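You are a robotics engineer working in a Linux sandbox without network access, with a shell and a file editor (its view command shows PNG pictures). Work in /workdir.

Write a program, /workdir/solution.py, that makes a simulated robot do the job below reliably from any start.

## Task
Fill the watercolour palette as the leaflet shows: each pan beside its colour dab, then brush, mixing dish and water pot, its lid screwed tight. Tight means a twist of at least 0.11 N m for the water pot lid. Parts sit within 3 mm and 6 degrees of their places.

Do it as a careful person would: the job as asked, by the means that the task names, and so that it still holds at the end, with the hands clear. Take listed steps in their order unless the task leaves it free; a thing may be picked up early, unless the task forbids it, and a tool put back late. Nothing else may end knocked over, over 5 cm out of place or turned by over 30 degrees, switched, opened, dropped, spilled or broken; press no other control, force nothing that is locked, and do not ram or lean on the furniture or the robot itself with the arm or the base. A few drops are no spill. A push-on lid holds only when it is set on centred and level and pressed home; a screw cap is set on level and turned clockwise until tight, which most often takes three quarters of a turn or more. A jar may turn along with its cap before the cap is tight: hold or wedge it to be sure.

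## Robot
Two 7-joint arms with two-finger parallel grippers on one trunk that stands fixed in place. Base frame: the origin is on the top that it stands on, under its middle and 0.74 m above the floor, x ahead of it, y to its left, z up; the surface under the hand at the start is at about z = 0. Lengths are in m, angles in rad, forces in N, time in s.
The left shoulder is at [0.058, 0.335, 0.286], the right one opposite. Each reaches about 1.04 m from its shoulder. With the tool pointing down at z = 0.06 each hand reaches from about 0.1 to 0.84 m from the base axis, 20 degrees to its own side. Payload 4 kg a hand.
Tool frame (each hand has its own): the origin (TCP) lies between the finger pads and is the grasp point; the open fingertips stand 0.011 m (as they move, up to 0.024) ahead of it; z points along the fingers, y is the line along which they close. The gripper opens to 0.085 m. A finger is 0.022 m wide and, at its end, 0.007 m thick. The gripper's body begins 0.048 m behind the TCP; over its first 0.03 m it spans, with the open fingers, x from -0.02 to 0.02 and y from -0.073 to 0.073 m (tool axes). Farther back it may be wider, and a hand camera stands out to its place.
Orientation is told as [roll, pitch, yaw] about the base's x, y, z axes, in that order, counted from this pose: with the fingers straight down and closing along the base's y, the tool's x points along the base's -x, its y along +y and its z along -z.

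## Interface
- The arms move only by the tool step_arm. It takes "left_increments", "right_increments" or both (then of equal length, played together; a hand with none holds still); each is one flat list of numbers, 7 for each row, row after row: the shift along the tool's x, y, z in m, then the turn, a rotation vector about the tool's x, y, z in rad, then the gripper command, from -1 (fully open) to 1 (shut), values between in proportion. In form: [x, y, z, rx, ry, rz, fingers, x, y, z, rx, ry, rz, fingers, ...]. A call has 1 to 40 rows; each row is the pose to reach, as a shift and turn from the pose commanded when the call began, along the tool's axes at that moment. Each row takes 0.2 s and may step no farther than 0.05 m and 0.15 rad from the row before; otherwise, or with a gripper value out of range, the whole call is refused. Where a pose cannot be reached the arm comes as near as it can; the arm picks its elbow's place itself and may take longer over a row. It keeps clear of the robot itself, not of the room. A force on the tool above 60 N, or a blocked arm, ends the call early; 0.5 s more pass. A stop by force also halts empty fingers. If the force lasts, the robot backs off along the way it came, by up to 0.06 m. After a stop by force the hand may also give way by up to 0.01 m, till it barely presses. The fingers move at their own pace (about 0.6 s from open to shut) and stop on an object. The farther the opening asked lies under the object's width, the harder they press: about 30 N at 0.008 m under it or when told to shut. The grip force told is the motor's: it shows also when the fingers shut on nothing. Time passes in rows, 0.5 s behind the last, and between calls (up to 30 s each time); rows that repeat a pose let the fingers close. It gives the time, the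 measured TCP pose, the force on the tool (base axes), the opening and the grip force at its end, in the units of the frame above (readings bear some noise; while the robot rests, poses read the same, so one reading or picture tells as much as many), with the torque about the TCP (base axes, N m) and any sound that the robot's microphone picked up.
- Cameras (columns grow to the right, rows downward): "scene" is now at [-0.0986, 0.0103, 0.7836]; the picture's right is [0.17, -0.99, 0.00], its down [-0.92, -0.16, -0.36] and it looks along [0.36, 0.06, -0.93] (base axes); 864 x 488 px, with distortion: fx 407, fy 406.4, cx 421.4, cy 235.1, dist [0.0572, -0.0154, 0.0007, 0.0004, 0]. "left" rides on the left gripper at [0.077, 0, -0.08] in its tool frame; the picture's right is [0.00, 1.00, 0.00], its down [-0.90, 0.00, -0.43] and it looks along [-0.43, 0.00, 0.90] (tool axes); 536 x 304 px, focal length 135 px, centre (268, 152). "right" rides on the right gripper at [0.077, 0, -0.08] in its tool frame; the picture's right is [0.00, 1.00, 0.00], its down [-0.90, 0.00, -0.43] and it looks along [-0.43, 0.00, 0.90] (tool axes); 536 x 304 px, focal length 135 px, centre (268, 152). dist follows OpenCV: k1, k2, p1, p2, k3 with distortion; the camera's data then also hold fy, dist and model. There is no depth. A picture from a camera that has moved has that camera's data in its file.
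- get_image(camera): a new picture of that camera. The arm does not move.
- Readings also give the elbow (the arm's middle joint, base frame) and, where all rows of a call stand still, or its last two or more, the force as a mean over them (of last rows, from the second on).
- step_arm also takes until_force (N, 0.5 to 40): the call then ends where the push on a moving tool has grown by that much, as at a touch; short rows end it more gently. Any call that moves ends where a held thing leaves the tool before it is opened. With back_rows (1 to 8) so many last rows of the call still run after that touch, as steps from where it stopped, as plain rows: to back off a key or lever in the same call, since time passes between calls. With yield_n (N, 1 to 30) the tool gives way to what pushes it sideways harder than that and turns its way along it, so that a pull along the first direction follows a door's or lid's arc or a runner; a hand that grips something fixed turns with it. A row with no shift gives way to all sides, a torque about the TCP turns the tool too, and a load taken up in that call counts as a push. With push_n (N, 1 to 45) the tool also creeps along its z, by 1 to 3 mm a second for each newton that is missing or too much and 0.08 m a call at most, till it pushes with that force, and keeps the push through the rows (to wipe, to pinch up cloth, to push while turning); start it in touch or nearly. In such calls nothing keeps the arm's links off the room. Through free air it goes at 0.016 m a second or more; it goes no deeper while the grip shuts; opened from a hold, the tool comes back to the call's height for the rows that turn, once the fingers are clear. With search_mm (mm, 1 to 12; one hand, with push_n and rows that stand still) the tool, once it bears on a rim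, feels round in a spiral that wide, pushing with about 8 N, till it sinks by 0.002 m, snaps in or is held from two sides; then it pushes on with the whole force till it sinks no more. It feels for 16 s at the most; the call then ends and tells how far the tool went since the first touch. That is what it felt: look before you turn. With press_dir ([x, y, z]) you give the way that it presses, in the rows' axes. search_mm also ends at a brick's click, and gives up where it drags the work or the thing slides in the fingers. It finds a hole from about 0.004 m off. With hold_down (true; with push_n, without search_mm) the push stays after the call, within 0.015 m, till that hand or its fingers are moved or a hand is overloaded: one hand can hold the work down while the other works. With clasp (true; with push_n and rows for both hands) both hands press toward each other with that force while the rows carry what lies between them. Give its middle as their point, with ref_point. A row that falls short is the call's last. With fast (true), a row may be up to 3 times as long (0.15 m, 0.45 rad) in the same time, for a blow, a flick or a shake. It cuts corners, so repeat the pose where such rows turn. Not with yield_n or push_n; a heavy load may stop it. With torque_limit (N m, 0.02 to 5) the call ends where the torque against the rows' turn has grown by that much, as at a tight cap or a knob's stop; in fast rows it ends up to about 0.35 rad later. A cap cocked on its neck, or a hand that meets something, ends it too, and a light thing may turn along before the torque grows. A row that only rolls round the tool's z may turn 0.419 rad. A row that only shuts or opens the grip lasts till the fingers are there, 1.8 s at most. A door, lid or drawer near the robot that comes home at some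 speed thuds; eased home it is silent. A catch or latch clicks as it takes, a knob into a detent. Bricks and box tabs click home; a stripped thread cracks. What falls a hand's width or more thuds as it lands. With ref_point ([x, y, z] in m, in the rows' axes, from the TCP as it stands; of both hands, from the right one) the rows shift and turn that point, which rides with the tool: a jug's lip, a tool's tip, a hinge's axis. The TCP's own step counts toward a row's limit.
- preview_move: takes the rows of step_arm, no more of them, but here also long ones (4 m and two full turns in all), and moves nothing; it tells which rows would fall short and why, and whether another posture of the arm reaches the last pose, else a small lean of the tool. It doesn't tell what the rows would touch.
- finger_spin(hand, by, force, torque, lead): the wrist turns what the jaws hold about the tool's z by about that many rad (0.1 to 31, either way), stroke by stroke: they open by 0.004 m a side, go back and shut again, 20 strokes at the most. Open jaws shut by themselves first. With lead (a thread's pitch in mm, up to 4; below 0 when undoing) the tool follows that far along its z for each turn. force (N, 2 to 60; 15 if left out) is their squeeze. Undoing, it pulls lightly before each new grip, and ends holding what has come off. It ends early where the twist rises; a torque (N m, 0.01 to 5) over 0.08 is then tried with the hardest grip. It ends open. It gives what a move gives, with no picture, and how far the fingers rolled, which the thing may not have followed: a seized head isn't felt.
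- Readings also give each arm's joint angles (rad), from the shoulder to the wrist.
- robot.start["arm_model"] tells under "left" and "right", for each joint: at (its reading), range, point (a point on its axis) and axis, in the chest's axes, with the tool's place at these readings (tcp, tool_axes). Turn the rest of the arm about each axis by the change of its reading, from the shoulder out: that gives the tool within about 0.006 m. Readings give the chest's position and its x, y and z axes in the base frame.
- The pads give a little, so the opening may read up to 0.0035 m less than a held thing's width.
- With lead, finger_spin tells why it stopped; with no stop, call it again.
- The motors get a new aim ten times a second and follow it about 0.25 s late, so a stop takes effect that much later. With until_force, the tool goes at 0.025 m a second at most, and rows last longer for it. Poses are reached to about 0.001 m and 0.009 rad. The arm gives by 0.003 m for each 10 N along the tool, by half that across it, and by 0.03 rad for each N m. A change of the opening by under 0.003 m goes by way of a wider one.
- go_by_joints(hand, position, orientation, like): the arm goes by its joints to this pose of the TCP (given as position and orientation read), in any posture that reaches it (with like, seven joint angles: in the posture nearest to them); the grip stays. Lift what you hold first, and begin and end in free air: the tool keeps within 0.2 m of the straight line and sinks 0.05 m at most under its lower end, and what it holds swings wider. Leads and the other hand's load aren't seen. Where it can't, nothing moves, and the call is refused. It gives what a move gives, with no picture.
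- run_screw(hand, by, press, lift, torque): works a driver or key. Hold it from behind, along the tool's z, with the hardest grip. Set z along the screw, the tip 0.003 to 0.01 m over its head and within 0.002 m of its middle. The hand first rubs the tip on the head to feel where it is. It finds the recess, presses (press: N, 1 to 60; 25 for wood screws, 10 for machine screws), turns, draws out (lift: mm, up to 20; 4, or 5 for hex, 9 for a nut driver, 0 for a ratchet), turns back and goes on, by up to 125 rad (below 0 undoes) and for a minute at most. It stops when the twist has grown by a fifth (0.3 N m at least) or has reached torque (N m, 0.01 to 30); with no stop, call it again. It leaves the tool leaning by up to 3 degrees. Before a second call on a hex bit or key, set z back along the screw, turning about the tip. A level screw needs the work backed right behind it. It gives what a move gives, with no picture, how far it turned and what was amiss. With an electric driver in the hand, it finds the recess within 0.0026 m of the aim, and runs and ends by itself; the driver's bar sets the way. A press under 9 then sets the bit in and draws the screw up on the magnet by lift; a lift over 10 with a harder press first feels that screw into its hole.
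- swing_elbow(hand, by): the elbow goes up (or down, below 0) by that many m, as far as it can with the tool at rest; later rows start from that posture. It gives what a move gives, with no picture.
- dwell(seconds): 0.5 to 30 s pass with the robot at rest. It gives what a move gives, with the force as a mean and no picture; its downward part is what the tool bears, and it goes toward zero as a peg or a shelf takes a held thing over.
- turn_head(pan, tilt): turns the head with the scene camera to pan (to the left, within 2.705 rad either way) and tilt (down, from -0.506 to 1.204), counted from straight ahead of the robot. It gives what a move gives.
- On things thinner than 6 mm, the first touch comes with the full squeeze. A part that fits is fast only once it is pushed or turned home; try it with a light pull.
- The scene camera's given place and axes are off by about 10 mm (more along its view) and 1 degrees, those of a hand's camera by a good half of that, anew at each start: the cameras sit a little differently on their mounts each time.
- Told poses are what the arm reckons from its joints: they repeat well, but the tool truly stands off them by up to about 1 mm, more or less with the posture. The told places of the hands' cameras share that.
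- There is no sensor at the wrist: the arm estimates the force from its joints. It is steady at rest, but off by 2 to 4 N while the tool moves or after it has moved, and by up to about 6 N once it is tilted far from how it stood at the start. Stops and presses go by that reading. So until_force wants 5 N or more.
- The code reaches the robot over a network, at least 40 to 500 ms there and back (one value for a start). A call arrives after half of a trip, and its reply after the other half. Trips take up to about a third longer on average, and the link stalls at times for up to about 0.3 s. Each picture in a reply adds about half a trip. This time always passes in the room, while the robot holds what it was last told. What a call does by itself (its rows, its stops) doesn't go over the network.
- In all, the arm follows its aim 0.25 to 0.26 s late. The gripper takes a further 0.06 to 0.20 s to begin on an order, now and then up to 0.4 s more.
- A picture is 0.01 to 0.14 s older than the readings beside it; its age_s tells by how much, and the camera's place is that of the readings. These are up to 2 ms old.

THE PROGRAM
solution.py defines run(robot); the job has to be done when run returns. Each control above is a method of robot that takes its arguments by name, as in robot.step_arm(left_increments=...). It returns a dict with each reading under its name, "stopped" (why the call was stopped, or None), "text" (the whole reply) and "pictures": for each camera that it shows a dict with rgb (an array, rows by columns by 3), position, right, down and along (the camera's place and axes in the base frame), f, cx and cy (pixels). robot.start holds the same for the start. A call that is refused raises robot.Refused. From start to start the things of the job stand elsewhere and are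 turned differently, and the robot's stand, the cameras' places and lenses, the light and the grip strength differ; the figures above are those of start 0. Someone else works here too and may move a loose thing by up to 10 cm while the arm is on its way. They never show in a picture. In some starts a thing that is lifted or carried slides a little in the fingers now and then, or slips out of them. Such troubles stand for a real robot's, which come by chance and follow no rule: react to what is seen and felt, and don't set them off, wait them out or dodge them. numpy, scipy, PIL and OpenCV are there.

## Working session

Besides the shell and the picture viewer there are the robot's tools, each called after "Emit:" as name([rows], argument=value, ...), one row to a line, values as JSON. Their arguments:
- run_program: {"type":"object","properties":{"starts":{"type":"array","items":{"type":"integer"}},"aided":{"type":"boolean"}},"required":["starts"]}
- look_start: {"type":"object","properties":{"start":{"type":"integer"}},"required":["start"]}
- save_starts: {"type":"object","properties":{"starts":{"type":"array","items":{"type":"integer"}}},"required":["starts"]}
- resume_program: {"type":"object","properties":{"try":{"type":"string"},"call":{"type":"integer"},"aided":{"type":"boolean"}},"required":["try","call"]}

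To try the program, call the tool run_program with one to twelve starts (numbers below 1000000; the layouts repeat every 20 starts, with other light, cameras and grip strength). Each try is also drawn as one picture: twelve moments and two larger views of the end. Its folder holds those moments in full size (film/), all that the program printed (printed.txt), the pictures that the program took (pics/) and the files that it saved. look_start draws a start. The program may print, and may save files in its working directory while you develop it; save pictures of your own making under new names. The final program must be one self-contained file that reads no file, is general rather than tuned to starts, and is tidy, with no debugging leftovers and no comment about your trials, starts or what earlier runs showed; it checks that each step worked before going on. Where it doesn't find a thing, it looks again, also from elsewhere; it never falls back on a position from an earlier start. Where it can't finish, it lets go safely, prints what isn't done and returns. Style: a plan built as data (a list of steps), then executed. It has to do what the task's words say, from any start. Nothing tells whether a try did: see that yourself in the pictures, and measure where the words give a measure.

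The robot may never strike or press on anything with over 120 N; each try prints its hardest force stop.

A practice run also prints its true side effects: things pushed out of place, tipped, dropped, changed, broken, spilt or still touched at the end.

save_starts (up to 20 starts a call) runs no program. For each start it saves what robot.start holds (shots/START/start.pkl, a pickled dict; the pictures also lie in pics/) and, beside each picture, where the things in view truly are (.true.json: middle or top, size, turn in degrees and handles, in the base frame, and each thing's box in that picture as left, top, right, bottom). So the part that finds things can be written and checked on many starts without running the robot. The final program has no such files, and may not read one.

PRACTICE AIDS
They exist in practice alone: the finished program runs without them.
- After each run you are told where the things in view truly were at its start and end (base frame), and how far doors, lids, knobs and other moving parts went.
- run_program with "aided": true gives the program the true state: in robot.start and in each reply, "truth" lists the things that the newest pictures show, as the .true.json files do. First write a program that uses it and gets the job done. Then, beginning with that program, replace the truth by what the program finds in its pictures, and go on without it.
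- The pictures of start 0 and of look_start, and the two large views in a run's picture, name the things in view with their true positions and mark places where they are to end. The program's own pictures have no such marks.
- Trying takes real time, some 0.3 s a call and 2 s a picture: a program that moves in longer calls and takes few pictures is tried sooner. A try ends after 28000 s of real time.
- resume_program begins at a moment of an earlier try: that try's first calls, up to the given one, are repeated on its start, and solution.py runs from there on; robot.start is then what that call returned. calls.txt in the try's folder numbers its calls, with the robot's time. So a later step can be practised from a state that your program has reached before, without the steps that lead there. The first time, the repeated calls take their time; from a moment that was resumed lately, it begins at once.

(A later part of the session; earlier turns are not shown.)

```bash
cd /workdir; cat dev/x_off.py; cat dev/p9_job.py
```

```text
# ---- practice only: let go of some parts a little off their seats
_lower = Job.lower
_RNG = None
_OFF = set()
def _off(j, tool):
    global _RNG
    if _RNG is None: _RNG = np.random.default_rng(int(abs(j.palette[0, 3]) * 1e9) % 100000)
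    n = j.load.name
    if n in _OFF or n == 'lid' or (n in PAINTS and _RNG.random() < 0.5):
        _OFF.add(n); return _lower(j, tool)
    _OFF.add(n); a = _RNG.uniform(0, 6.28); r = _RNG.uniform(0.003, 0.006)
    d = np.array([0, np.sign(np.sin(a)) * r, 0.001]) if n == 'brush' else np.array([r * np.cos(a), r * np.sin(a), KINDS[n].sinks + 0.002])
    _p('OFFSET', n, d * 1000); j.arm.feel(raised(frame(d) @ tool, 0.012)); j.arm.feel(frame(d) @ tool); return True
Job.lower = _off
# ---------------------------------------------------------------- the job

HOVER = 0.045
SQUEEZE = 0.007
DRAWN_IN = 0.0008
MOST_SLIDE = 0.008
OVERRUN = 0.08
LID_PITCH = 0.0022
LID_TRAVEL = 0.0033
LID_TORQUE = 0.25
LEAST_THREAD = 3.5
ATTEMPTS = 20

# The middle pan of each three goes in first: the brush's cradles leave room to grip it only by its sides.
PLAN = [
    ("survey",),
    *(("put", name) for name in ("orange", "yellow", "red", "purple", "pink", "blue",
                                 "green", "teal", "ochre", "grey", "brown", "black")),
    ("inspect", *PAINTS),
    ("put", "brush"),
    ("put", "dish"),
    ("put", "pot"),
    ("put", "lid"),
    ("inspect", "dish", "lid"),
    ("inspect", *PAINTS, "brush"),
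    ("withdraw",),
]


@dataclass(eq=False)
class Load:
    """A part in the fingers, with its pose in the tool's frame and the place where it was last felt."""
    name: str
    pose: np.ndarray
    width: float
    felt_at: np.ndarray


class Job(Bench):
    """The steps of the plan."""

    def __init__(self, robot):
        super().__init__(robot)
        self.load = None
        self.staged = set()
        self.threaded = 0

    def put(self, name):
        """Bring a part to its place, by way of a free spot where no single grip will do."""
        for _ in range(4):
            try:
                if name not in self.placed:
                    self.transfer(name)
            except Cramped:
                self.make_room(name)
                raise
        if name not in self.placed:
            raise Setback("it does not sit in its place")
        for arm in self.arms:
            arm.spoilt.clear()

    def make_room(self, name):
        """Move the nearest loose part away from this one and its place; with none near, look round anew."""
        self.hindrances.clear()
        ends = [self.place_of(name), self.poses().get(name, self.place_of(name))]
        gaps = {other: min(apart(self.loose[other].pose, end) for end in ends) for other in self.loose if other != name}
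        if min(gaps.values(), default=np.inf) < 0.07:
            self.transfer(min(gaps, key=gaps.get), aside=True)
        else:
            self.note_fixtures(self.overview())

    def inspect(self, *names):
        """Look the parts over from two sides, and put back any that is out of its place."""
        self.use(self.nearest_arm(self.palette[:3, 3]))
        corners = np.concatenate([apply(self.place_of(name), oblong(*KINDS[name].half)) for name in names])

        def from_side(side, tool, ray):
            return 6 * abs(ray @ self.palette[:3, 1] - side) + 10 * max(0, 0.85 - ray[2]) + 30 * unseen(tool, corners)

        views = [self.look_at((corners.min(0) + corners.max(0)) / 2, CLOSE, functools.partial(from_side, side))
                 for side in (0.38, -0.38)]
        if not any(self.track_palette(view) for view in reversed(views)):
            self.find_palette()
        for name in [name for name in names if name in self.placed]:
            self.placed.remove(name)
            expected = Guess(name, self.place_of(name), 0)
            self.revise(views, expected)
            if name not in self.poses():
                self.loose[name] = expected
        for name in names:
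            self.put(name)

    def withdraw(self):
        self.park(*self.arms)

    def recover(self):
        """Get the hand free and empty after a setback."""
        arm = self.arm
        if arm.aim[2, 3] < TRAVEL_HEIGHT:
            arm.follow([drawn_back(arm.aim, 0.035)])
        if self.load and self.holding():
            self.set_aside()
        elif self.load:
            name, back = self.load.name, self.load.felt_at - arm.aim[:3, 3]
            point = arm.aim[:3, 3] + back * OVERRUN / max(np.hypot(*back[:2]), OVERRUN)
            self.fallen[name] = flat(*point[:2], self.ground(point) + KINDS[name].half[2])
            self.loose[name], self.load = Guess(name, self.fallen[name], VAGUE), None

    def plan(self, name, aside, boards=True):
        """The best transfer of a loose part: to its place, or else to a free spot."""
        kind, pose = KINDS[name], self.loose[name].pose
        rooms = {arm: self.room(arm, name, boards) for arm in self.arms}
        poses, places = kind.equals(pose), kind.equals(self.place_of(name))
        fitting = [grip for grip in grips_of(kind) if kind is not LID or np.allclose(grip.tool[:2, 2:], 0)]
        direct = None if aside or tilt_of(pose) > TIPPED else plan_transfer(rooms, fitting, poses, places, True)
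        if direct and direct.grip.cost < 1.7 and direct.cost < 3:
            return direct
        ideal = plan_transfer(rooms, fitting, [raised(place, 0.04) for place in places], places, True)
        if direct and (name in self.staged or ideal is None):
            return direct
        if ideal is None:
            raise Cramped("there is no room for the fingers at its place")
        spots = self.free_spots(name, pose[:3, 3], ideal.arm)
        transfer = plan_detour(rooms, kind, pose, spots[:6], ideal.grip) or direct
        if transfer is None and not boards:
            raise Cramped("there is no room to grip it")
        return transfer or self.plan(name, aside, boards=False)  # the fingers can feel for a board's edge

    def transfer(self, name, aside=False):
        if name not in self.loose:
            self.search(name)
        transfer = None if name in self.placed else self.approach(name, aside)
        if transfer is None:
            return
        if name == "lid" and self.tight:
            return self.reseat_pot()
        self.grasp(name, transfer)
        if name == "lid" and self.threaded and apart(self.arm.pose, self.place_of(name)) < 0.006:
            self.screw()
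        else:
            self.arm.move(drawn_back(self.arm.aim, 0.025), stride=0.02)
            if not transfer.final:
                return self.set_down(transfer.place)
            if not self.insert(transfer.place):
                return self.set_aside()
        self.measure(name, Stance(self.arm.aim, LOOK_OPENING, 0), first=True)

    def reseat_pot(self):
        """Set the pot in again where its tight lid shows it to be out of its place."""
        self.placed.discard("pot")
        self.loose["pot"] = Guess("pot", self.loose.pop("lid").pose @ inverse(PLACES["lid"]) @ PLACES["pot"], VAGUE)
        self.put("pot")
        self.placed.add("lid")

    def approach(self, name, aside):
        """Measure a part and stand over it; gives the transfer to make, or None if it is in place."""
        for _ in range(3):
            known, transfer = self.loose[name], None
            tipped = tilt_of(known.pose) > TIPPED
            if not tipped and known.cost < VAGUE and apart(known.pose, self.place_of(name)) > 0.006:
                with contextlib.suppress(Setback):
                    transfer = self.plan(name, aside)
            self.use(transfer.arm if transfer else self.nearest_arm(known.pose[:3, 3]))
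            hover = transfer and Stance(drawn_back(transfer.pick.tool, HOVER), transfer.pick.opening + 0.008, 0)
            self.measure(name, hover, first=not hover)
            if name in self.placed:
                return None
            if tilt_of(self.loose[name].pose) > TIPPED:
                if tipped:
                    break
            else:
                transfer = self.plan(name, aside)
                if transfer.arm is self.arm and self.arm.effort(self.arm.aim, transfer.pick.tool) < 0.2:
                    return transfer
        return self.plan(name, aside)

    def holding(self):
        return -0.004 < self.arm.gap - self.load.width < 0.003

    def grasp(self, name, transfer):
        arm, pick = transfer.arm, transfer.pick
        self.use(arm)
        arm.travel(drawn_back(pick.tool, 0.025), self.room(arm, name), pick.opening)
        if arm.feel(pick.tool) or steps_between(arm.pose, pick.tool, 0.0025) > 1:
            self.note_hindrance()
            raise Setback("the fingers met something on the way down")
        arm.set_opening(transfer.grip.width - SQUEEZE)
        x, _, z = (inverse(arm.pose) @ pick.tool @ inverse(transfer.grip.tool))[:3, 3]
        pose = inverse(transfer.grip.tool)
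        pose[[0, 2], 3] = x, z - DRAWN_IN
        self.load = Load(name, pose, transfer.grip.width, arm.pose[:3, 3])
        if not self.holding():
            self.note_hindrance()
            self.load = None
            arm.set_opening(pick.opening)
            raise Setback("the fingers did not close on it")
        lay = self.loose.pop(name).pose
        if name == "brush" or lean_of(lay) > 0.15:  # the brush's rests, or whatever propped it up, stay behind
            self.bumps += part_solids(name, lay)
        self.fallen.pop(name, None)
        self.refuted.clear()
        self.hindrances.clear()

    def note_hindrance(self):
        """Remember where a grip failed, and that something is there if it held up the fingers."""
        arm = self.arm
        arm.spoilt.append(arm.pose)
        if self.load is None or arm.gap > self.load.width:
            tips = arm.pose @ frame(UP * fingertip(arm.gap))
            self.hindrances.append(Solid(tips, (0.011, arm.gap / 2 + 0.006, 0.002)))

    def travel(self, arm, tool, opening=None):
        """Move a hand to a pose; one that holds a part keeps its grip."""
        if self.load is None or arm is not self.arm:
            return super().travel(arm, tool, opening)
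        corners = apply(self.load.pose, KINDS[self.load.name].corners)
        arm.travel(tool, self.room(arm), load=np.r_[corners, along_sides(corners, 3)])
        if not self.holding():
            raise Setback("it slipped out of the fingers")
        self.load.felt_at = arm.pose[:3, 3]

    def release(self, opening, pose):
        """Let go of the load, which is then taken to lie at the given pose."""
        self.arm.set_opening(opening)
        self.loose[self.load.name] = Guess(self.load.name, pose, 0)
        self.load = None
        self.arm.move(drawn_back(self.arm.aim, HOVER), stride=0.02)

    def set_down(self, place):
        arm, load = self.arm, self.load
        self.travel(arm, raised(place.tool, 0.02))
        self.staged.add(load.name)
        arm.feel(raised(place.tool, -0.009))
        self.release(place.opening + 0.004, arm.pose @ load.pose)

    def set_aside(self):
        """Put the load on the handiest free spot, to be gripped anew."""
        arm, load = self.arm, self.load
        rests = [frame(), frame(turn=levelled(arm.aim @ load.pose)[:3, :3])]
        for rest, spot in itertools.product(rests, self.free_spots(load.name, arm.aim[:3, 3], arm)):
            tools = [goal @ inverse(load.pose) for goal in resting(KINDS[load.name], spot, rest)]
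            place = best_stance(arm, self.room(arm), [raised(tool, 0.003) for tool in tools],
                                load.width, RELEASE_PLAYS, arm.aim)
            if place:
                return self.set_down(place)
        return self.set_down(Stance(raised(arm.aim, 0.03 - arm.aim[2, 3]), load.width + RELEASE_PLAYS[0], 0))

    def insert(self, place):
        """Set the load in its place; gives False, still holding it, if it needs a new grip."""
        arm, load = self.arm, self.load
        seat = inverse(self.palette) @ place.tool @ load.pose
        seat = min(KINDS[load.name].equals(PLACES[load.name]), key=lambda pose: steps_between(pose, seat, 1))
        for looked in (False, True):
            self.travel(arm, raised(self.palette @ seat @ inverse(load.pose), 0.025))
            view = arm.look()
            pose = measure_load(view, load)
            if pose is None:
                return False
            if not self.track_palette(view) and not looked:
                self.find_palette()
                continue
            tool = self.palette @ seat @ inverse(pose)
            if apart(tool, arm.pose) < 0.006:
                break
        else:
            self.travel(arm, raised(tool, 0.025))
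        if load.name == "lid":
            tool = raised(tool, LID_TRAVEL)
        if not self.lower(tool):
            return False
        if load.name == "lid":
            self.threaded = 0
            self.screw()
        else:
            self.release(place.opening, self.palette @ seat)
        return True

    def lower(self, tool):
        """Lower the load by touch, feeling to the sides if it rests on a rim; tells whether it got down."""
        arm, sinks = self.arm, KINDS[self.load.name].sinks

        def height_at(shift):
            aim = frame(apply(flat(0, 0, 0, yaw_of(tool @ DOWN)), (*shift, 0))) @ tool
            if not arm.feel(raised(aim, sinks + 0.008)):
                arm.feel(raised(aim, -0.002))
            if not self.holding():
                raise Setback("it slipped out of the fingers")
            return arm.pose[2, 3] - tool[2, 3]

        heights = {}
        for shift in ((0, 0), (0.0015, 0), (-0.0015, 0), (0, 0.0015), (0, -0.0015), (0.003, 0), (-0.003, 0)):
            heights[shift] = height_at(shift)
            if heights[shift] < 0.56 * sinks:
                return True
            arm.move(raised(arm.aim, sinks + 0.002))
        shift = min(heights, key=lambda shift: heights[shift] + 0.5 * np.hypot(*shift))
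        return self.load.name != "lid" and heights[shift] < MOST_SLIDE and height_at(shift) < MOST_SLIDE

    def screw(self):
        """Turn the lid on the pot until it is tight, backing it off if it binds early, and let go."""
        arm, self.load = self.arm, None
        self.loose["lid"] = Guess("lid", self.place_of("lid"), 0)
        for _ in range(3):
            rolled, why = arm.spin(12, force=15, torque=LID_TORQUE, lead=1000 * LID_PITCH)
            self.threaded += rolled
            self.tight = "torque asked" in why and self.threaded > LEAST_THREAD
            if self.tight:
                break
            if self.threaded < LEAST_THREAD:
                arm.spin(-self.threaded - 1, force=30)
                self.threaded = 0
        arm.move(drawn_back(arm.aim, HOVER), stride=0.02)


def measure_load(view, load):
    """The pose of a held part in the tool's frame; None if it has slid far in the fingers.

    One view cannot tell a shift along the tool's x from one along its z, so each gets half the blame.
    The brush shows neither: it is checked once it lies in its cradles.
    """
    if load.name == "brush":
        return load.pose
    pose, matched = fit_part([view], load.name, view.tool @ load.pose,
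                             np.array([0.003, 0.0004, 0.0003, 0.02, 0.04, 0.02]), 4, held=True)
    shift = (inverse(view.tool) @ pose - load.pose)[0, 3]
    if matched < 0.3 or abs(shift) > 0.005:
        return None
    return frame(np.clip(shift, -0.0012, 0.0012) * np.array([0.55, 0, 0.55])) @ load.pose


def run(robot):
    job = Job(robot)
    for index, (action, *things) in enumerate(PLAN):
        for attempt in range(ATTEMPTS):
            try:
                if attempt:
                    job.recover()
                getattr(job, action)(*things)
                break
            except Exception as trouble:  # a setback, a refused call or a picture that upsets a fit
                print(f"{action} {' '.join(things)}: {trouble}")
        else:
                job.recover()
                job.withdraw()
            print("Not done:", "; ".join(" ".join(step) for step in PLAN[index:]))
            return
    print("The palette is filled and the lid is tight.")
```

```bash
cd /workdir; cat dev/p8_bench.py
```

```text
# ---------------------------------------------------------------- keeping track of things

POST = [Solid(frame(), (0.064, 0.064, 0.03), True, 0.02),
        Solid(frame((0.005, 0, 0)), (0.07, 0.03, 0.1), berth=0.02),
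        rod(np.zeros(3), np.array([-0.09, 0, 0.5]), 0.035)]
TABLE = Solid(frame((0, 0, -0.5)), (2, 2, 0.501))
MEASURED, LIKELY, CONCEIVABLE, VAGUE = 0.5, 5.5, 11, 20
LOOKOUTS = np.r_[lattice([0.08], [0.47, 0.2, -0.2, -0.47], [0]), lattice([0.27, 0.5], [0.4, -0.2, -0.5], [0]),
                 lattice([0.2, 0.42], [0.1], [0])]


class Bench:
    """What is known about the things on the table, and the ways to find out more."""

    def __init__(self, robot):
        self.robot = robot
        self.arms = [Arm(robot, "left", 1), Arm(robot, "right", -1)]
        self.head = Camera()
        self.palette = None
        self.boards, self.fixtures, self.hindrances, self.bumps = [], [], [], []
        self.loose, self.placed = {}, set()
        self.refuted, self.fallen = [], {}
        self.tight = False

    def place_of(self, name):
        return self.palette @ PLACES[name]

    def poses(self):
        return {**{name: guess.pose for name, guess in self.loose.items()},
                **{name: self.place_of(name) for name in self.placed}}

    def ground(self, point):
        """The height of the palette, board or table under a point."""
        for pose, corners in [(self.palette, TRAY), *((board, BOARD) for board in self.boards)]:
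            local = (point[:2] - pose[:2, 3]) @ pose[:2, :2]
            if min(*(corners[0, :2] - local), *(local - corners[2, :2])) > 0.004:
                return corners[0, 2]
        return 0.0

    def possible(self, kind, pose, sure=()):
        """Whether a part could lie at this pose, given the parts that are in place or otherwise sure."""
        floor = FLOOR if self.ground(pose[:3, 3]) == FLOOR else 0
        parts = [solid for name, at in self.poses().items() for solid in part_solids(name, at)
                 if name in (*self.placed, *sure) and {kind, KINDS[name]} != {POT, LID}]
        core = apply(pose, np.concatenate([share * kind.corners for share in (0, 0.3, 0.6)]))
        return (-0.004 < kind.bottom(levelled(pose)) - floor < 0.046
                and Room(POST + self.fixtures + parts).gaps(core).min() > -0.004)

    def sits(self, found):
        """Whether a measured part is in its place."""
        kind = KINDS[found.name]
        off = inverse(self.place_of(found.name)) @ found.pose
        turn = 0 if kind.round else abs(wrap(yaw_of(off) * kind.symmetry)) / kind.symmetry
        proud = apply(off, kind.corners * (1, 1, 0))[:, 2].max()
        aside, above = (0.002, 0.0038) if kind is BRUSH else (0.0024, 0.0025)
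        return (np.hypot(*off[:2, 3]) < aside and proud < above and turn < 0.1 and tilt_of(off) < 0.2
                and (kind is not LID or self.tight))

    def sits_as_well(self, views, found):
        """Whether a part that is measured just off its place fits the views no worse when put there."""
        place = self.place_of(found.name)
        if apart(found.pose, place) > 0.005 or tilt_of(found.pose) > TIPPED:
            return False
        pose, matched = fit_part(views, found.name, place, spread(0.0007, 0.0002, 0.005, 0.02), 1)
        return 1 - matched < found.cost + 0.04 and self.sits(Guess(found.name, pose, 0))

    def room(self, arm=None, without=None, boards=True):
        """Everything that an arm has to keep clear of."""
        solids = [TABLE, *POST, *self.fixtures, *self.hindrances]
        solids += [] if self.palette is None else palette_solids(self.palette)
        solids += [s for board in self.boards if boards for s in board_solids(board)]
        solids += [s for other in self.arms for s in other.solids(other is not arm)]
        solids += [s for name, pose in self.poses().items() if name != without for s in part_solids(name, pose)]
        return Room(solids)

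    def travel(self, arm, tool, opening=None):
        arm.travel(tool, self.room(arm), opening)

    def park(self, *arms):
        for arm in arms:
            if steps_between(arm.aim, arm.home, 0.02) > 1:
                self.travel(arm, arm.home, LOOK_OPENING)
                arm.untangle()

    def use(self, arm):
        self.park(*(other for other in self.arms if other is not arm or other.tangled()))
        self.arm = arm

    def nearest_arm(self, point):
        def cost(arm):
            distance = np.linalg.norm(point[:2] - arm.shoulder[:2])
            return max(0, 0.3 - distance, 3 * (distance - 0.52)) + 0.1 * (arm is not self.arm)

        return min(self.arms, key=cost)

    def look_from(self, tool, opening=LOOK_OPENING):
        self.travel(self.arm, tool, opening)
        return self.arm.look()

    def look_at(self, point, offsets, wish=lambda tool, ray: 0):
        return self.look_from(vantage(self.arm, self.room(self.arm), point, offsets, wish))

    def overview(self, pan=0.0, tilt=1.15):
        self.park(*self.arms)
        self.robot.turn_head(pan=pan, tilt=tilt)
        return View(self.robot.get_image(camera="scene")["pictures"]["scene"], self.head)

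    def survey(self):
        """Find the palette, calibrate all cameras on it and list what lies around it."""
        view = self.sight_palette()
        sightings = [(view, trace_dabs(view, self.palette))]
        fit_camera(self.head, sightings, self.palette, True)
        self.note_fixtures(view)
        for arm in reversed(self.arms):
            self.calibrate(arm)
        self.head.mount = fit_mount(sightings, self.palette, True)[0]
        view = self.overview()
        again = spot_palette(view)
        if again is not None and apart(again, self.palette) > 0.012:
            raise Setback("the palette has moved")
        self.head.colours = self.arm.camera.colours
        self.note_fixtures(view)
        self.take_stock(view)

    def sight_palette(self):
        for pan in (0.0, 0.5, -0.5):
            view = self.overview(pan)
            palette = spot_palette(view)
            if palette is not None and len(trace_dabs(view, palette)) >= 3:
                self.palette = palette
                return view
        raise Setback("the palette is not to be seen")

    def note_fixtures(self, view):
        leaflet = find_leaflet(view, self.palette)
        self.boards = find_boards(view)
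        self.fixtures = [Solid(flat(x, y, 0), (0.023, 0.023, z), True, 0.015) for x, y, z in find_clutter(view)]
        self.fixtures += wall_solids(find_wall(view, self.palette))
        self.fixtures += [] if leaflet is None else leaflet_solids(leaflet)

    def calibrate(self, arm):
        """Learn a hand camera's mount from views of the dabs with the hand turned all ways."""
        self.use(arm)
        sightings = []
        twists = arm.side * np.array([-2.0, -1.0, 0.0, 1.0, 2.0, 1.5, 0.5, -0.5, -1.5])
        for twist, spot in zip(twists, itertools.cycle((0, 2, 0, 3, 0))):
            try:
                view = self.look_at(apply(self.palette, UP * FLOOR), CLOSE[spot::len(IN_SIGHT)][1:],
                                    lambda tool, ray: 3 * abs(arm.twist(tool) - twist))
            except Setback:
                continue
            rough = spot_palette(view, self.palette[:2, 3], 0.12)
            dabs = {} if rough is None else trace_dabs(view, rough)
            if len(dabs) < 3:
                continue
            if fit_mount(sightings + [(view, dabs)], rough)[2] > 0.6:
                sightings = []
            sightings.append((view, dabs))
            arm.camera.mount, self.palette, _ = fit_mount(sightings, rough)
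            sightings = [(view, trace_dabs(view, self.palette) or dabs) for view, dabs in sightings]
            if len(sightings) == 5:
                self.palette = fit_camera(arm.camera, sightings, self.palette)
                return
        raise Setback(f"the {arm.name} camera's views of the palette do not agree")

    def track_palette(self, view):
        """Update the palette's pose from a view; tells whether it was seen."""
        palette = fit_palette(view, self.palette, 2)
        if palette is None:
            rough = spot_palette(view, self.palette[:2, 3], 0.13)
            palette = None if rough is None else fit_palette(view, rough, 5)
        if palette is not None:
            self.palette = palette
        return palette is not None

    def find_palette(self):
        """Look for the palette's dabs from above it, or else with the head."""
        view = self.look_at(self.palette[:3, 3], FAR, lambda tool, ray: 4 * unseen(tool, apply(self.palette, DABS)))
        if not self.track_palette(view):
            self.sight_palette()
            raise Setback("the palette has moved")

    def misses(self, guess):
        """How often a close look has not borne out a guess like this one."""
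        return sum(apart(miss.pose, guess.pose) < 0.015 for miss in self.refuted if miss.colour == guess.colour)

    def doubt(self, guess):
        """What speaks against a guess beyond its looks."""
        point = guess.pose[:3, 3]
        levels = {self.ground(beside) for beside in point + ring(0.03, 0, 8)}
        unpropped = (lean_of(guess.pose) > 0.2 and levels in ({0}, {BOARD_TOP})
                     and all(apart(guess.pose, pose) > 0.035 for pose in self.poses().values()))
        like_a_cell = guess.colour in ("white", "grey") and self.ground(point) == FLOOR
        by_fixture = Room(POST + self.fixtures).distances(point[None]).min() < 0.012
        doubt = 2.5 * self.misses(guess) + 2 * unpropped + 3 * like_a_cell + 1.5 * by_fixture
        if guess.colour == "white":
            doubt += 1.2 + min(self.misses(guess), 2) + 2 * (point[0] < 0.1)
        if guess.name in self.fallen:
            doubt += np.clip((apart(guess.pose, self.fallen[guess.name]) - 0.13) / 0.05, -1, 2)
        return doubt

    def candidates(self, view, name, limit, count):
        """Guesses at a part's pose from one view, their costs raised by all that speaks against them."""
        room = self.room(None if view.camera is self.head else self.arm)
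        guesses = [Guess(name, g.pose, g.cost + self.doubt(g)) for g in guess_poses(view, name, self.ground)]
        guesses = [g for g in guesses if g.cost < limit and self.placed.isdisjoint(self.overlapping(g))
                   and not room.hides(view.pose[:3, 3], g.pose[:3, 3] + UP * 0.005, 0.03)]
        for guess in sorted(guesses, key=lambda g: g.cost)[:count]:
            pose, matched = fit_part([view], name, guess.pose, spread(0.003, 0.001, 0.03, 0.2), 2)
            odd = view.camera is not self.head and KINDS[name].face(pose).rimmed and paint_in([view], pose) != name
            yield Guess(name, pose, guess.cost + 5 * (1 - matched) + 2 * odd)

    def adopt(self, guess, limit):
        """Take a part to lie where a guess says, unless it is accounted for or another is likelier there."""
        rivals = [self.loose[name].cost if name in self.loose else 0 for name in self.overlapping(guess)]
        if guess.cost < limit and all(2 * guess.cost + 1 - rival < limit for rival in rivals):
            if guess.name not in self.poses():
                self.loose[guess.name] = guess

    def take_stock(self, *views):
        """Note the likely places of the parts that are unaccounted for."""
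        guesses = [guess for name in KINDS if name not in self.poses()
                   for view in views for guess in self.candidates(view, name, LIKELY, 4)]
        for guess in sorted(guesses, key=lambda g: g.cost):
            self.adopt(guess, LIKELY)

    def overlapping(self, guess):
        """The other parts that are thought to be at the very place of this one."""
        return [name for name, pose in self.poses().items()
                if name != guess.name and np.linalg.norm((pose - guess.pose)[:3, 3] * (1, 1, 1.5)) < 0.016]

    def search(self, name):
        """Look for a part: with the head, then round where it fell, then all over the table."""
        def shows_it(view):
            guesses.extend(self.candidates(view, name, CONCEIVABLE, 10))
            self.take_stock(view)
            return self.confirm(name)

        guesses, overview = [], self.overview()
        self.note_fixtures(overview)
        if shows_it(overview):
            return
        rounds = [(LOOKOUTS, FAR, 25)]
        if name in self.fallen:
            rounds.insert(0, (apply(self.fallen[name], ring(0.06, 0, 4)), NEAR, 12))
            guesses += [Guess(name, self.fallen[name] @ frame(shift), LIKELY) for shift in ring(0.035, 0, 5)]
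        for points, offsets, count in rounds:
            for point in points:
                self.use(self.nearest_arm(point))
                with contextlib.suppress(Setback):
                    if shows_it(self.look_at(point, offsets)):
                        return
            untried = (guess for guess in sorted(guesses, key=lambda g: g.cost) if not self.misses(guess))
            for guess in itertools.islice(untried, count):
                self.adopt(guess, CONCEIVABLE)
                if self.confirm(name):
                    return
        self.refuted.clear()
        raise Setback("it is not to be seen")

    def confirm(self, name):
        """Take a close look at where a part is thought to be, if anywhere; tells whether it was found."""
        for _ in range(3):
            if name in self.loose:
                self.use(self.nearest_arm(self.loose[name].pose[:3, 3]))
                with contextlib.suppress(Setback):
                    self.measure(name, first=True)
                    return True
        self.loose.pop(name, None)
        return name in self.placed

    def measure(self, name, stance=None, first=False):
        """Measure a loose part in two close views, the first or the last from a given stance."""
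        known, arm = self.loose[name], self.arm
        point, axis = known.pose[:3, 3], known.pose[:3, 2]
        on_edge = abs(axis[2]) < 0.7
        axis = axis * np.sign(axis @ (eye_of(arm.aim) - point if on_edge else UP))
        corners = apply(known.pose, KINDS[name].corners)
        blind = known.pose[:3, 1] * (name == "brush")
        steep = 0.45 if on_edge else 0.87 if apart(known.pose, self.place_of(name)) < 0.006 else 0.7

        def from_front(tool, ray):
            return 10 * max(0, steep - axis @ ray) + 4 * unseen(tool, corners)

        def from_aside(tool, ray):
            alike = np.dot(*(unit(way - way @ blind * blind) for way in (ray, eye_of(stance.tool) - point)))
            return (from_front(tool, -ray if on_edge else ray) + arm.effort(tool, stance.tool)
                    + 30 * max(0, alike - 0.85))

        stance = stance or Stance(vantage(arm, self.room(arm), point, CLOSE, from_front), LOOK_OPENING, 0)
        looks = [lambda: self.look_at(point, CLOSE, from_aside), lambda: self.look_from(stance.tool, stance.opening)]
        views = [look() for look in (looks[::-1] if first else looks)]
        if apart(known.pose, self.palette) < 0.16:
            self.track_palette(max(views, key=lambda view: len(trace_dabs(view, self.palette))))
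        self.revise(views, known)
        self.note_neighbours(views, name, point)
        if name not in self.poses():
            self.refuted.append(known)
            self.take_stock(*views)
            if known.cost < MEASURED:  # it was there before, so it is worth a look from elsewhere
                self.loose.setdefault(name, Guess(name, known.pose, VAGUE))
            raise Setback("it is not where it was thought to be")

    def revise(self, views, known, *sure):
        """Put what close views show in the place of a guess."""
        found = measure_part(views, known, self.ground, functools.partial(self.possible, sure=sure))
        if self.loose.get(known.name) is known:
            del self.loose[known.name]
        if found and found.name in PAINTS:
            if PAN.face(found.pose).colour:
                found.pose = paint_side(views, found.pose)
            else:
                found.name = paint_in(views, found.pose)
        if found is None or found.name in self.placed:
            return
        for name in self.overlapping(found):
            self.loose.pop(name, None)
        if self.sits(found) or self.sits_as_well(views, found):
            self.loose.pop(found.name, None)
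            self.placed.add(found.name)
        else:
            self.loose[found.name] = settle(views, found, self.ground)

    def note_neighbours(self, views, name, point):
        for other in [other for other in KINDS if other not in self.placed | {name}]:
            known = self.loose.get(other)
            if known and np.linalg.norm(known.pose[:3, 3] - point) < 0.07:
                if all(in_sight(view, other, known.pose) for view in views):
                    self.revise(views, known, name)
                if not self.overlapping(known) and any(
                        g.cost < 4 for view in views for g in guess_poses(view, other, self.ground, point, 0.08)):
                    self.loose.setdefault(other, known)
            else:
                for guess in guess_poses(views[-1], other, self.ground, point, 0.07)[:1]:
                    if guess.cost + self.doubt(guess) < 2.5 and guess.colour == other:
                        self.revise(views, guess, name)

    def free_spots(self, name, near, arm):
        """Level, free spots for a part, those near a point and handy for an arm first."""
        radius = np.hypot(*KINDS[name].half[:2]) + 0.01
        spots = lattice(np.arange(0.14, 0.46, 0.015), np.arange(-0.36, 0.36, 0.015), [0])
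        rooms = self.room(self.arm, name, boards=False), Room([TABLE, *self.bumps])
        space = np.concatenate([room.distances(spots + UP * 0.01)[1:] for room in rooms]).min(0)
        for board in self.boards:
            beyond = (abs(apply(inverse(board), spots)) - BOARD[0])[:, :2].max(1)
            spots[beyond < 0, 2] = BOARD_TOP
            space = np.minimum(space, abs(beyond))
        reach = np.linalg.norm(spots[:, :2] - arm.shoulder[:2], axis=1)
        costs = (np.linalg.norm(spots - near, axis=1) - 8 * np.minimum(space, radius + 0.025)
                 + 5 * np.maximum(abs(reach - 0.43) - 0.13, 0) + 5 * np.maximum(0.19 - np.hypot(*spots.T[:2]), 0))
        chosen = []
        for index in np.argsort(costs):
            if space[index] > min(radius, 0.04) and all(np.linalg.norm(spots[index] - c) > 0.08 for c in chosen):
                chosen.append(spots[index])
        return chosen
```

```bash
cd /workdir; for r in runs/02[2-5]_*; do echo -n "$r: "; grep "measure brush" $r/printed.txt | tail -1 | cut -c1-140; done; grep -n -i "brush" dev/p2*.py dev/p4*.py | head -60
```

```text
runs/022_start102:   [430 806s] measure brush [315.9  80.2  31.1] y-3 t2.2 c0.14  | err [-0.1  0.2  1.1] y-0 true t9
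runs/022_start103:   [376 725s] measure brush [309.1  26.6  31.5] y-0 t2.9 c0.16  | err [-0.9 -0.4  1.5] y-0 true t9
runs/022_start104:   [490 911s] measure brush [259.8  77.5  30.9] y0 t1.6 c0.13  | err [-0.2 -0.5  0.9] y0 true t9
runs/022_start105:   [404 808s] measure brush [310.4 178.6  31.3] y0 t0.8 c0.11  | err [-0.6  0.6  1.3] y0 true t8
runs/022_start106:   [421 791s] measure brush [310.2 177.   31.4] y-0 t2.4 c0.20  | err [ 0.2 -1.   1.4] y-0 true t9
runs/022_start107:   [385 760s] measure brush [309.8 -22.4  31.3] y0 t2.1 c0.16  | err [-0.2 -0.4  1.3] y0 true t9
runs/022_start108:   [384 840s] measure brush [309.9  76.1  30.8] y-0 t0.0 c0.20  | err [-0.1 -0.9  0.8] y-0 true t9
runs/022_start109:   [432 845s] measure brush [311.2 177.6  31. ] y0 t0.2 c0.12  | err [ 1.2 -0.4  1. ] y0 true t9
runs/022_start110:   [425 831s] measure brush [308.6  76.7  31.1] y0 t1.4 c0.11  | err [-0.4 -0.3  1.1] y0 true t9
runs/022_start111:   [442 839s] measure brush [259.4 127.8  31.4] y0 t2.5 c0.18  | err [-0.6 -0.2  1.4] y0 true t9
runs/022_start112:   [334 616s] measure brush [260.2 -22.4  31. ] y0 t0.1 c0.22  | err [ 0.2 -0.4  1. ] y0 true t9
runs/022_start113:   [483 1012s] measure brush [260.7 -23.7  31.6] y0 t2.4 c0.13  | err [ 0.7 -0.7  1.6] y0 true t9
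runs/023_start112:   [414 796s] measure brush [260.7 -22.5  30.8] y-0 t0.1 c0.15  | err [ 0.7 -0.5  0.8] y-0 true t9
runs/023_start114:   [573 1097s] measure brush [310.6  77.1  31.3] y0 t1.8 c0.11  | err [0.6 0.1 1.3] y0 true t9
runs/023_start115:   [433 859s] measure brush [310.2 177.6  32.2] y0 t3.1 c0.14  | err [0.2 0.6 2.2] y0 true t9
runs/023_start116:   [451 846s] measure brush [310.5  27.3  30.9] y-1 t0.9 c0.20  | err [ 0.5 -0.7  0.9] y-0 true t9
runs/023_start117:   [420 803s] measure brush [309.2 -23.8  30.5] y0 t1.3 c0.14  | err [ 0.2 -0.8  0.5] y0 true t9
runs/023_start118:   [418 898s] measure brush [308.4 -21.   30.9] y0 t1.3 c0.15  | err [-1.6  0.   0.9] y0 true t9
runs/023_start119:   [469 997s] measure brush [310.   77.4  31.5] y0 t1.2 c0.37  | err [-0.   0.4  1.5] y0 true t9
runs/023_start120:   [429 901s] measure brush [310.7  77.1  30.4] y0 t0.7 c0.07  | err [-0.3  0.1  0.4] y0 true t9
runs/023_start121:   [491 866s] measure brush [309.7 -20.7  30.7] y0 t0.1 c0.17  | err [-0.3 -0.7  0.7] y0 true t9
runs/023_start132:   [442 872s] measure brush [261.3 -22.4  32.4] y-0 t1.2 c0.12  | err [0.3 0.6 2.4] y-0 true t9
runs/023_start133:   [487 947s] measure brush [261.2 -23.3  30.2] y0 t0.3 c0.21  | err [ 0.2 -1.3  0.2] y0 true t9
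runs/023_start152:   [428 901s] measure brush [260.5 -23.   31.3] y0 t1.7 c0.09  | err [ 0.5 -1.   1.3] y0 true t9
runs/024_start119:   [409 754s] measure brush [310.6  75.9  31.5] y0 t2.5 c0.06  | err [ 0.6 -0.1  1.5] y0 true t9
runs/024_start122:   [486 954s] measure brush [310.1  77.6  32. ] y-0 t0.8 c0.09  | err [0.1 0.6 2. ] y-0 true t9
runs/024_start123:   [423 922s] measure brush [310.2  27.5  31.3] y-0 t1.7 c0.14  | err [ 0.2 -0.5  1.3] y-0 true t9
runs/024_start124:   [432 788s] measure brush [260.8  77.1  31.9] y-1 t0.7 c0.14  | err [-0.2  0.1  1.9] y0 true t9
runs/024_start125:   [611 1166s] measure brush [309.8 177.6  30. ] y-0 t0.8 c0.30  | err [-0.2  0.6 -0. ] y-0 true t9
runs/024_start126:   [441 842s] measure brush [310.6 178.   31.6] y0 t3.1 c0.22  | err [0.6 1.  1.6] y0 true t9
runs/024_start127:   [363 684s] measure brush [308.5 -22.7  31.4] y-0 t1.0 c0.18  | err [-1.5  0.3  1.4] y1 true t9
runs/024_start128:   [385 756s] measure brush [309.4  78.5  30.3] y0 t1.5 c0.15  | err [0.4 0.5 0.3] y0 true t9
runs/024_start129:   [436 796s] measure brush [310.2 176.6  29.4] y-0 t1.8 c0.23  | err [ 0.2 -1.4 -0.6] y-0 true t9
runs/024_start130:   [428 848s] measure brush [309.8  76.4  30.7] y-0 t1.1 c0.12  | err [-0.2 -0.6  0.7] y-0 true t9
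runs/024_start131:   [412 888s] measure brush [259.9 127.9  30.8] y0 t1.9 c0.12  | err [-0.1 -0.1  0.8] y0 true t9
runs/024_start134:   [423 910s] measure brush [309.6  77.7  31.2] y0 t1.4 c0.19  | err [-0.4 -0.3  1.2] y0 true t9
runs/025_start119:   [670 1222s] measure brush [309.9  77.5  31.7] y-0 t3.6 c0.14  | err [-0.1  0.5  1.7] y1 true t9
runs/025_start125:   [664 1261s] measure brush [309.2 177.   32. ] y1 t4.4 c0.17  | err [0.2 0.  2. ] y1 true t9
runs/025_start135:   [740 1431s] measure brush [312.  177.9  30.6] y-2 t1.5 c0.19  | err [-0.  -0.1  0.6] y0 true t9
runs/025_start136:   [678 1256s] measure brush [310.6  27.6  31.3] y0 t1.3 c0.13  | err [ 0.6 -0.4  1.3] y0 true t9
runs/025_start137:   [1052 1858s] measure brush [307.6 -22.2  33.2] y1 t2.4 c0.34  | err [-0.4 -0.2  3.2] y-0 true t28
runs/025_start138:   [529 1014s] measure brush [309.6 -22.1  31.1] y0 t2.0 c0.18  | err [ 0.6 -0.1  1.1] y0 true t9
runs/025_start140:   [779 1363s] measure brush [309.3  76.5  31. ] y0 t1.4 c0.14  | err [-0.7 -0.5  1. ] y0 true t9
runs/025_start141:   [654 1142s] measure brush [310.6 -21.6  31.4] y0 t2.8 c0.13  | err [0.6 0.4 1.4] y0 true t9
dev/p2_things.py:10:COLOURS = {**PAINTS, "brush": (0.36, 0.10, 0.11), "dish": (0.88, 0.81, 0.63),
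dev/p2_things.py:90:BRUSH = Kind((0.0045, 0.067, 0.0045), 1, patch=(0.009, 0.002), sinks=0.0075,
dev/p2_things.py:104:KINDS = {**dict.fromkeys(PAINTS, PAN), "brush": BRUSH, "dish": DISH, "pot": POT, "lid": LID}
dev/p2_things.py:108:    "brush": flat(0, -0.009, FLOOR + 0.0115),
dev/p4_parts.py:153:    """A brush's pose from two poses that each look right from one eye."""
dev/p4_parts.py:213:    if name == "brush":
dev/p4_parts.py:242:    if name == "brush":  # its shadow has the same outline
dev/p4_parts.py:243:        pose = align_brush(views, pose)
dev/p4_parts.py:248:def along_brush(view, pose, ys, aside=0.0, above=0.0):
dev/p4_parts.py:249:    """The colours on a line beside or in front of a brush's axis, and where that line shows."""
dev/p4_parts.py:260:    colours, shown = along_brush(view, pose, np.linspace(*HANDLE, 40))
dev/p4_parts.py:264:def align_brush(views, pose):
dev/p4_parts.py:265:    """A brush's pose, slid along itself onto its red handle and turned with its tip the right way."""
dev/p4_parts.py:267:        colours, shown = along_brush(view, pose, np.mean(HANDLE) + shifts)
dev/p4_parts.py:271:        (left, tip, right), shown = zip(*(along_brush(view, pose, HANDLE[0] - np.linspace(0.006, 0.032, 20), aside)
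dev/p4_parts.py:283:        colours, shown = zip(*(along_brush(view, pose, HANDLE[0] + shifts, aside, 0.0036)
dev/p4_parts.py:380:        if kind is BRUSH and all(nearby):
dev/p4_parts.py:382:            yield Guess("brush", pose, 0)
```

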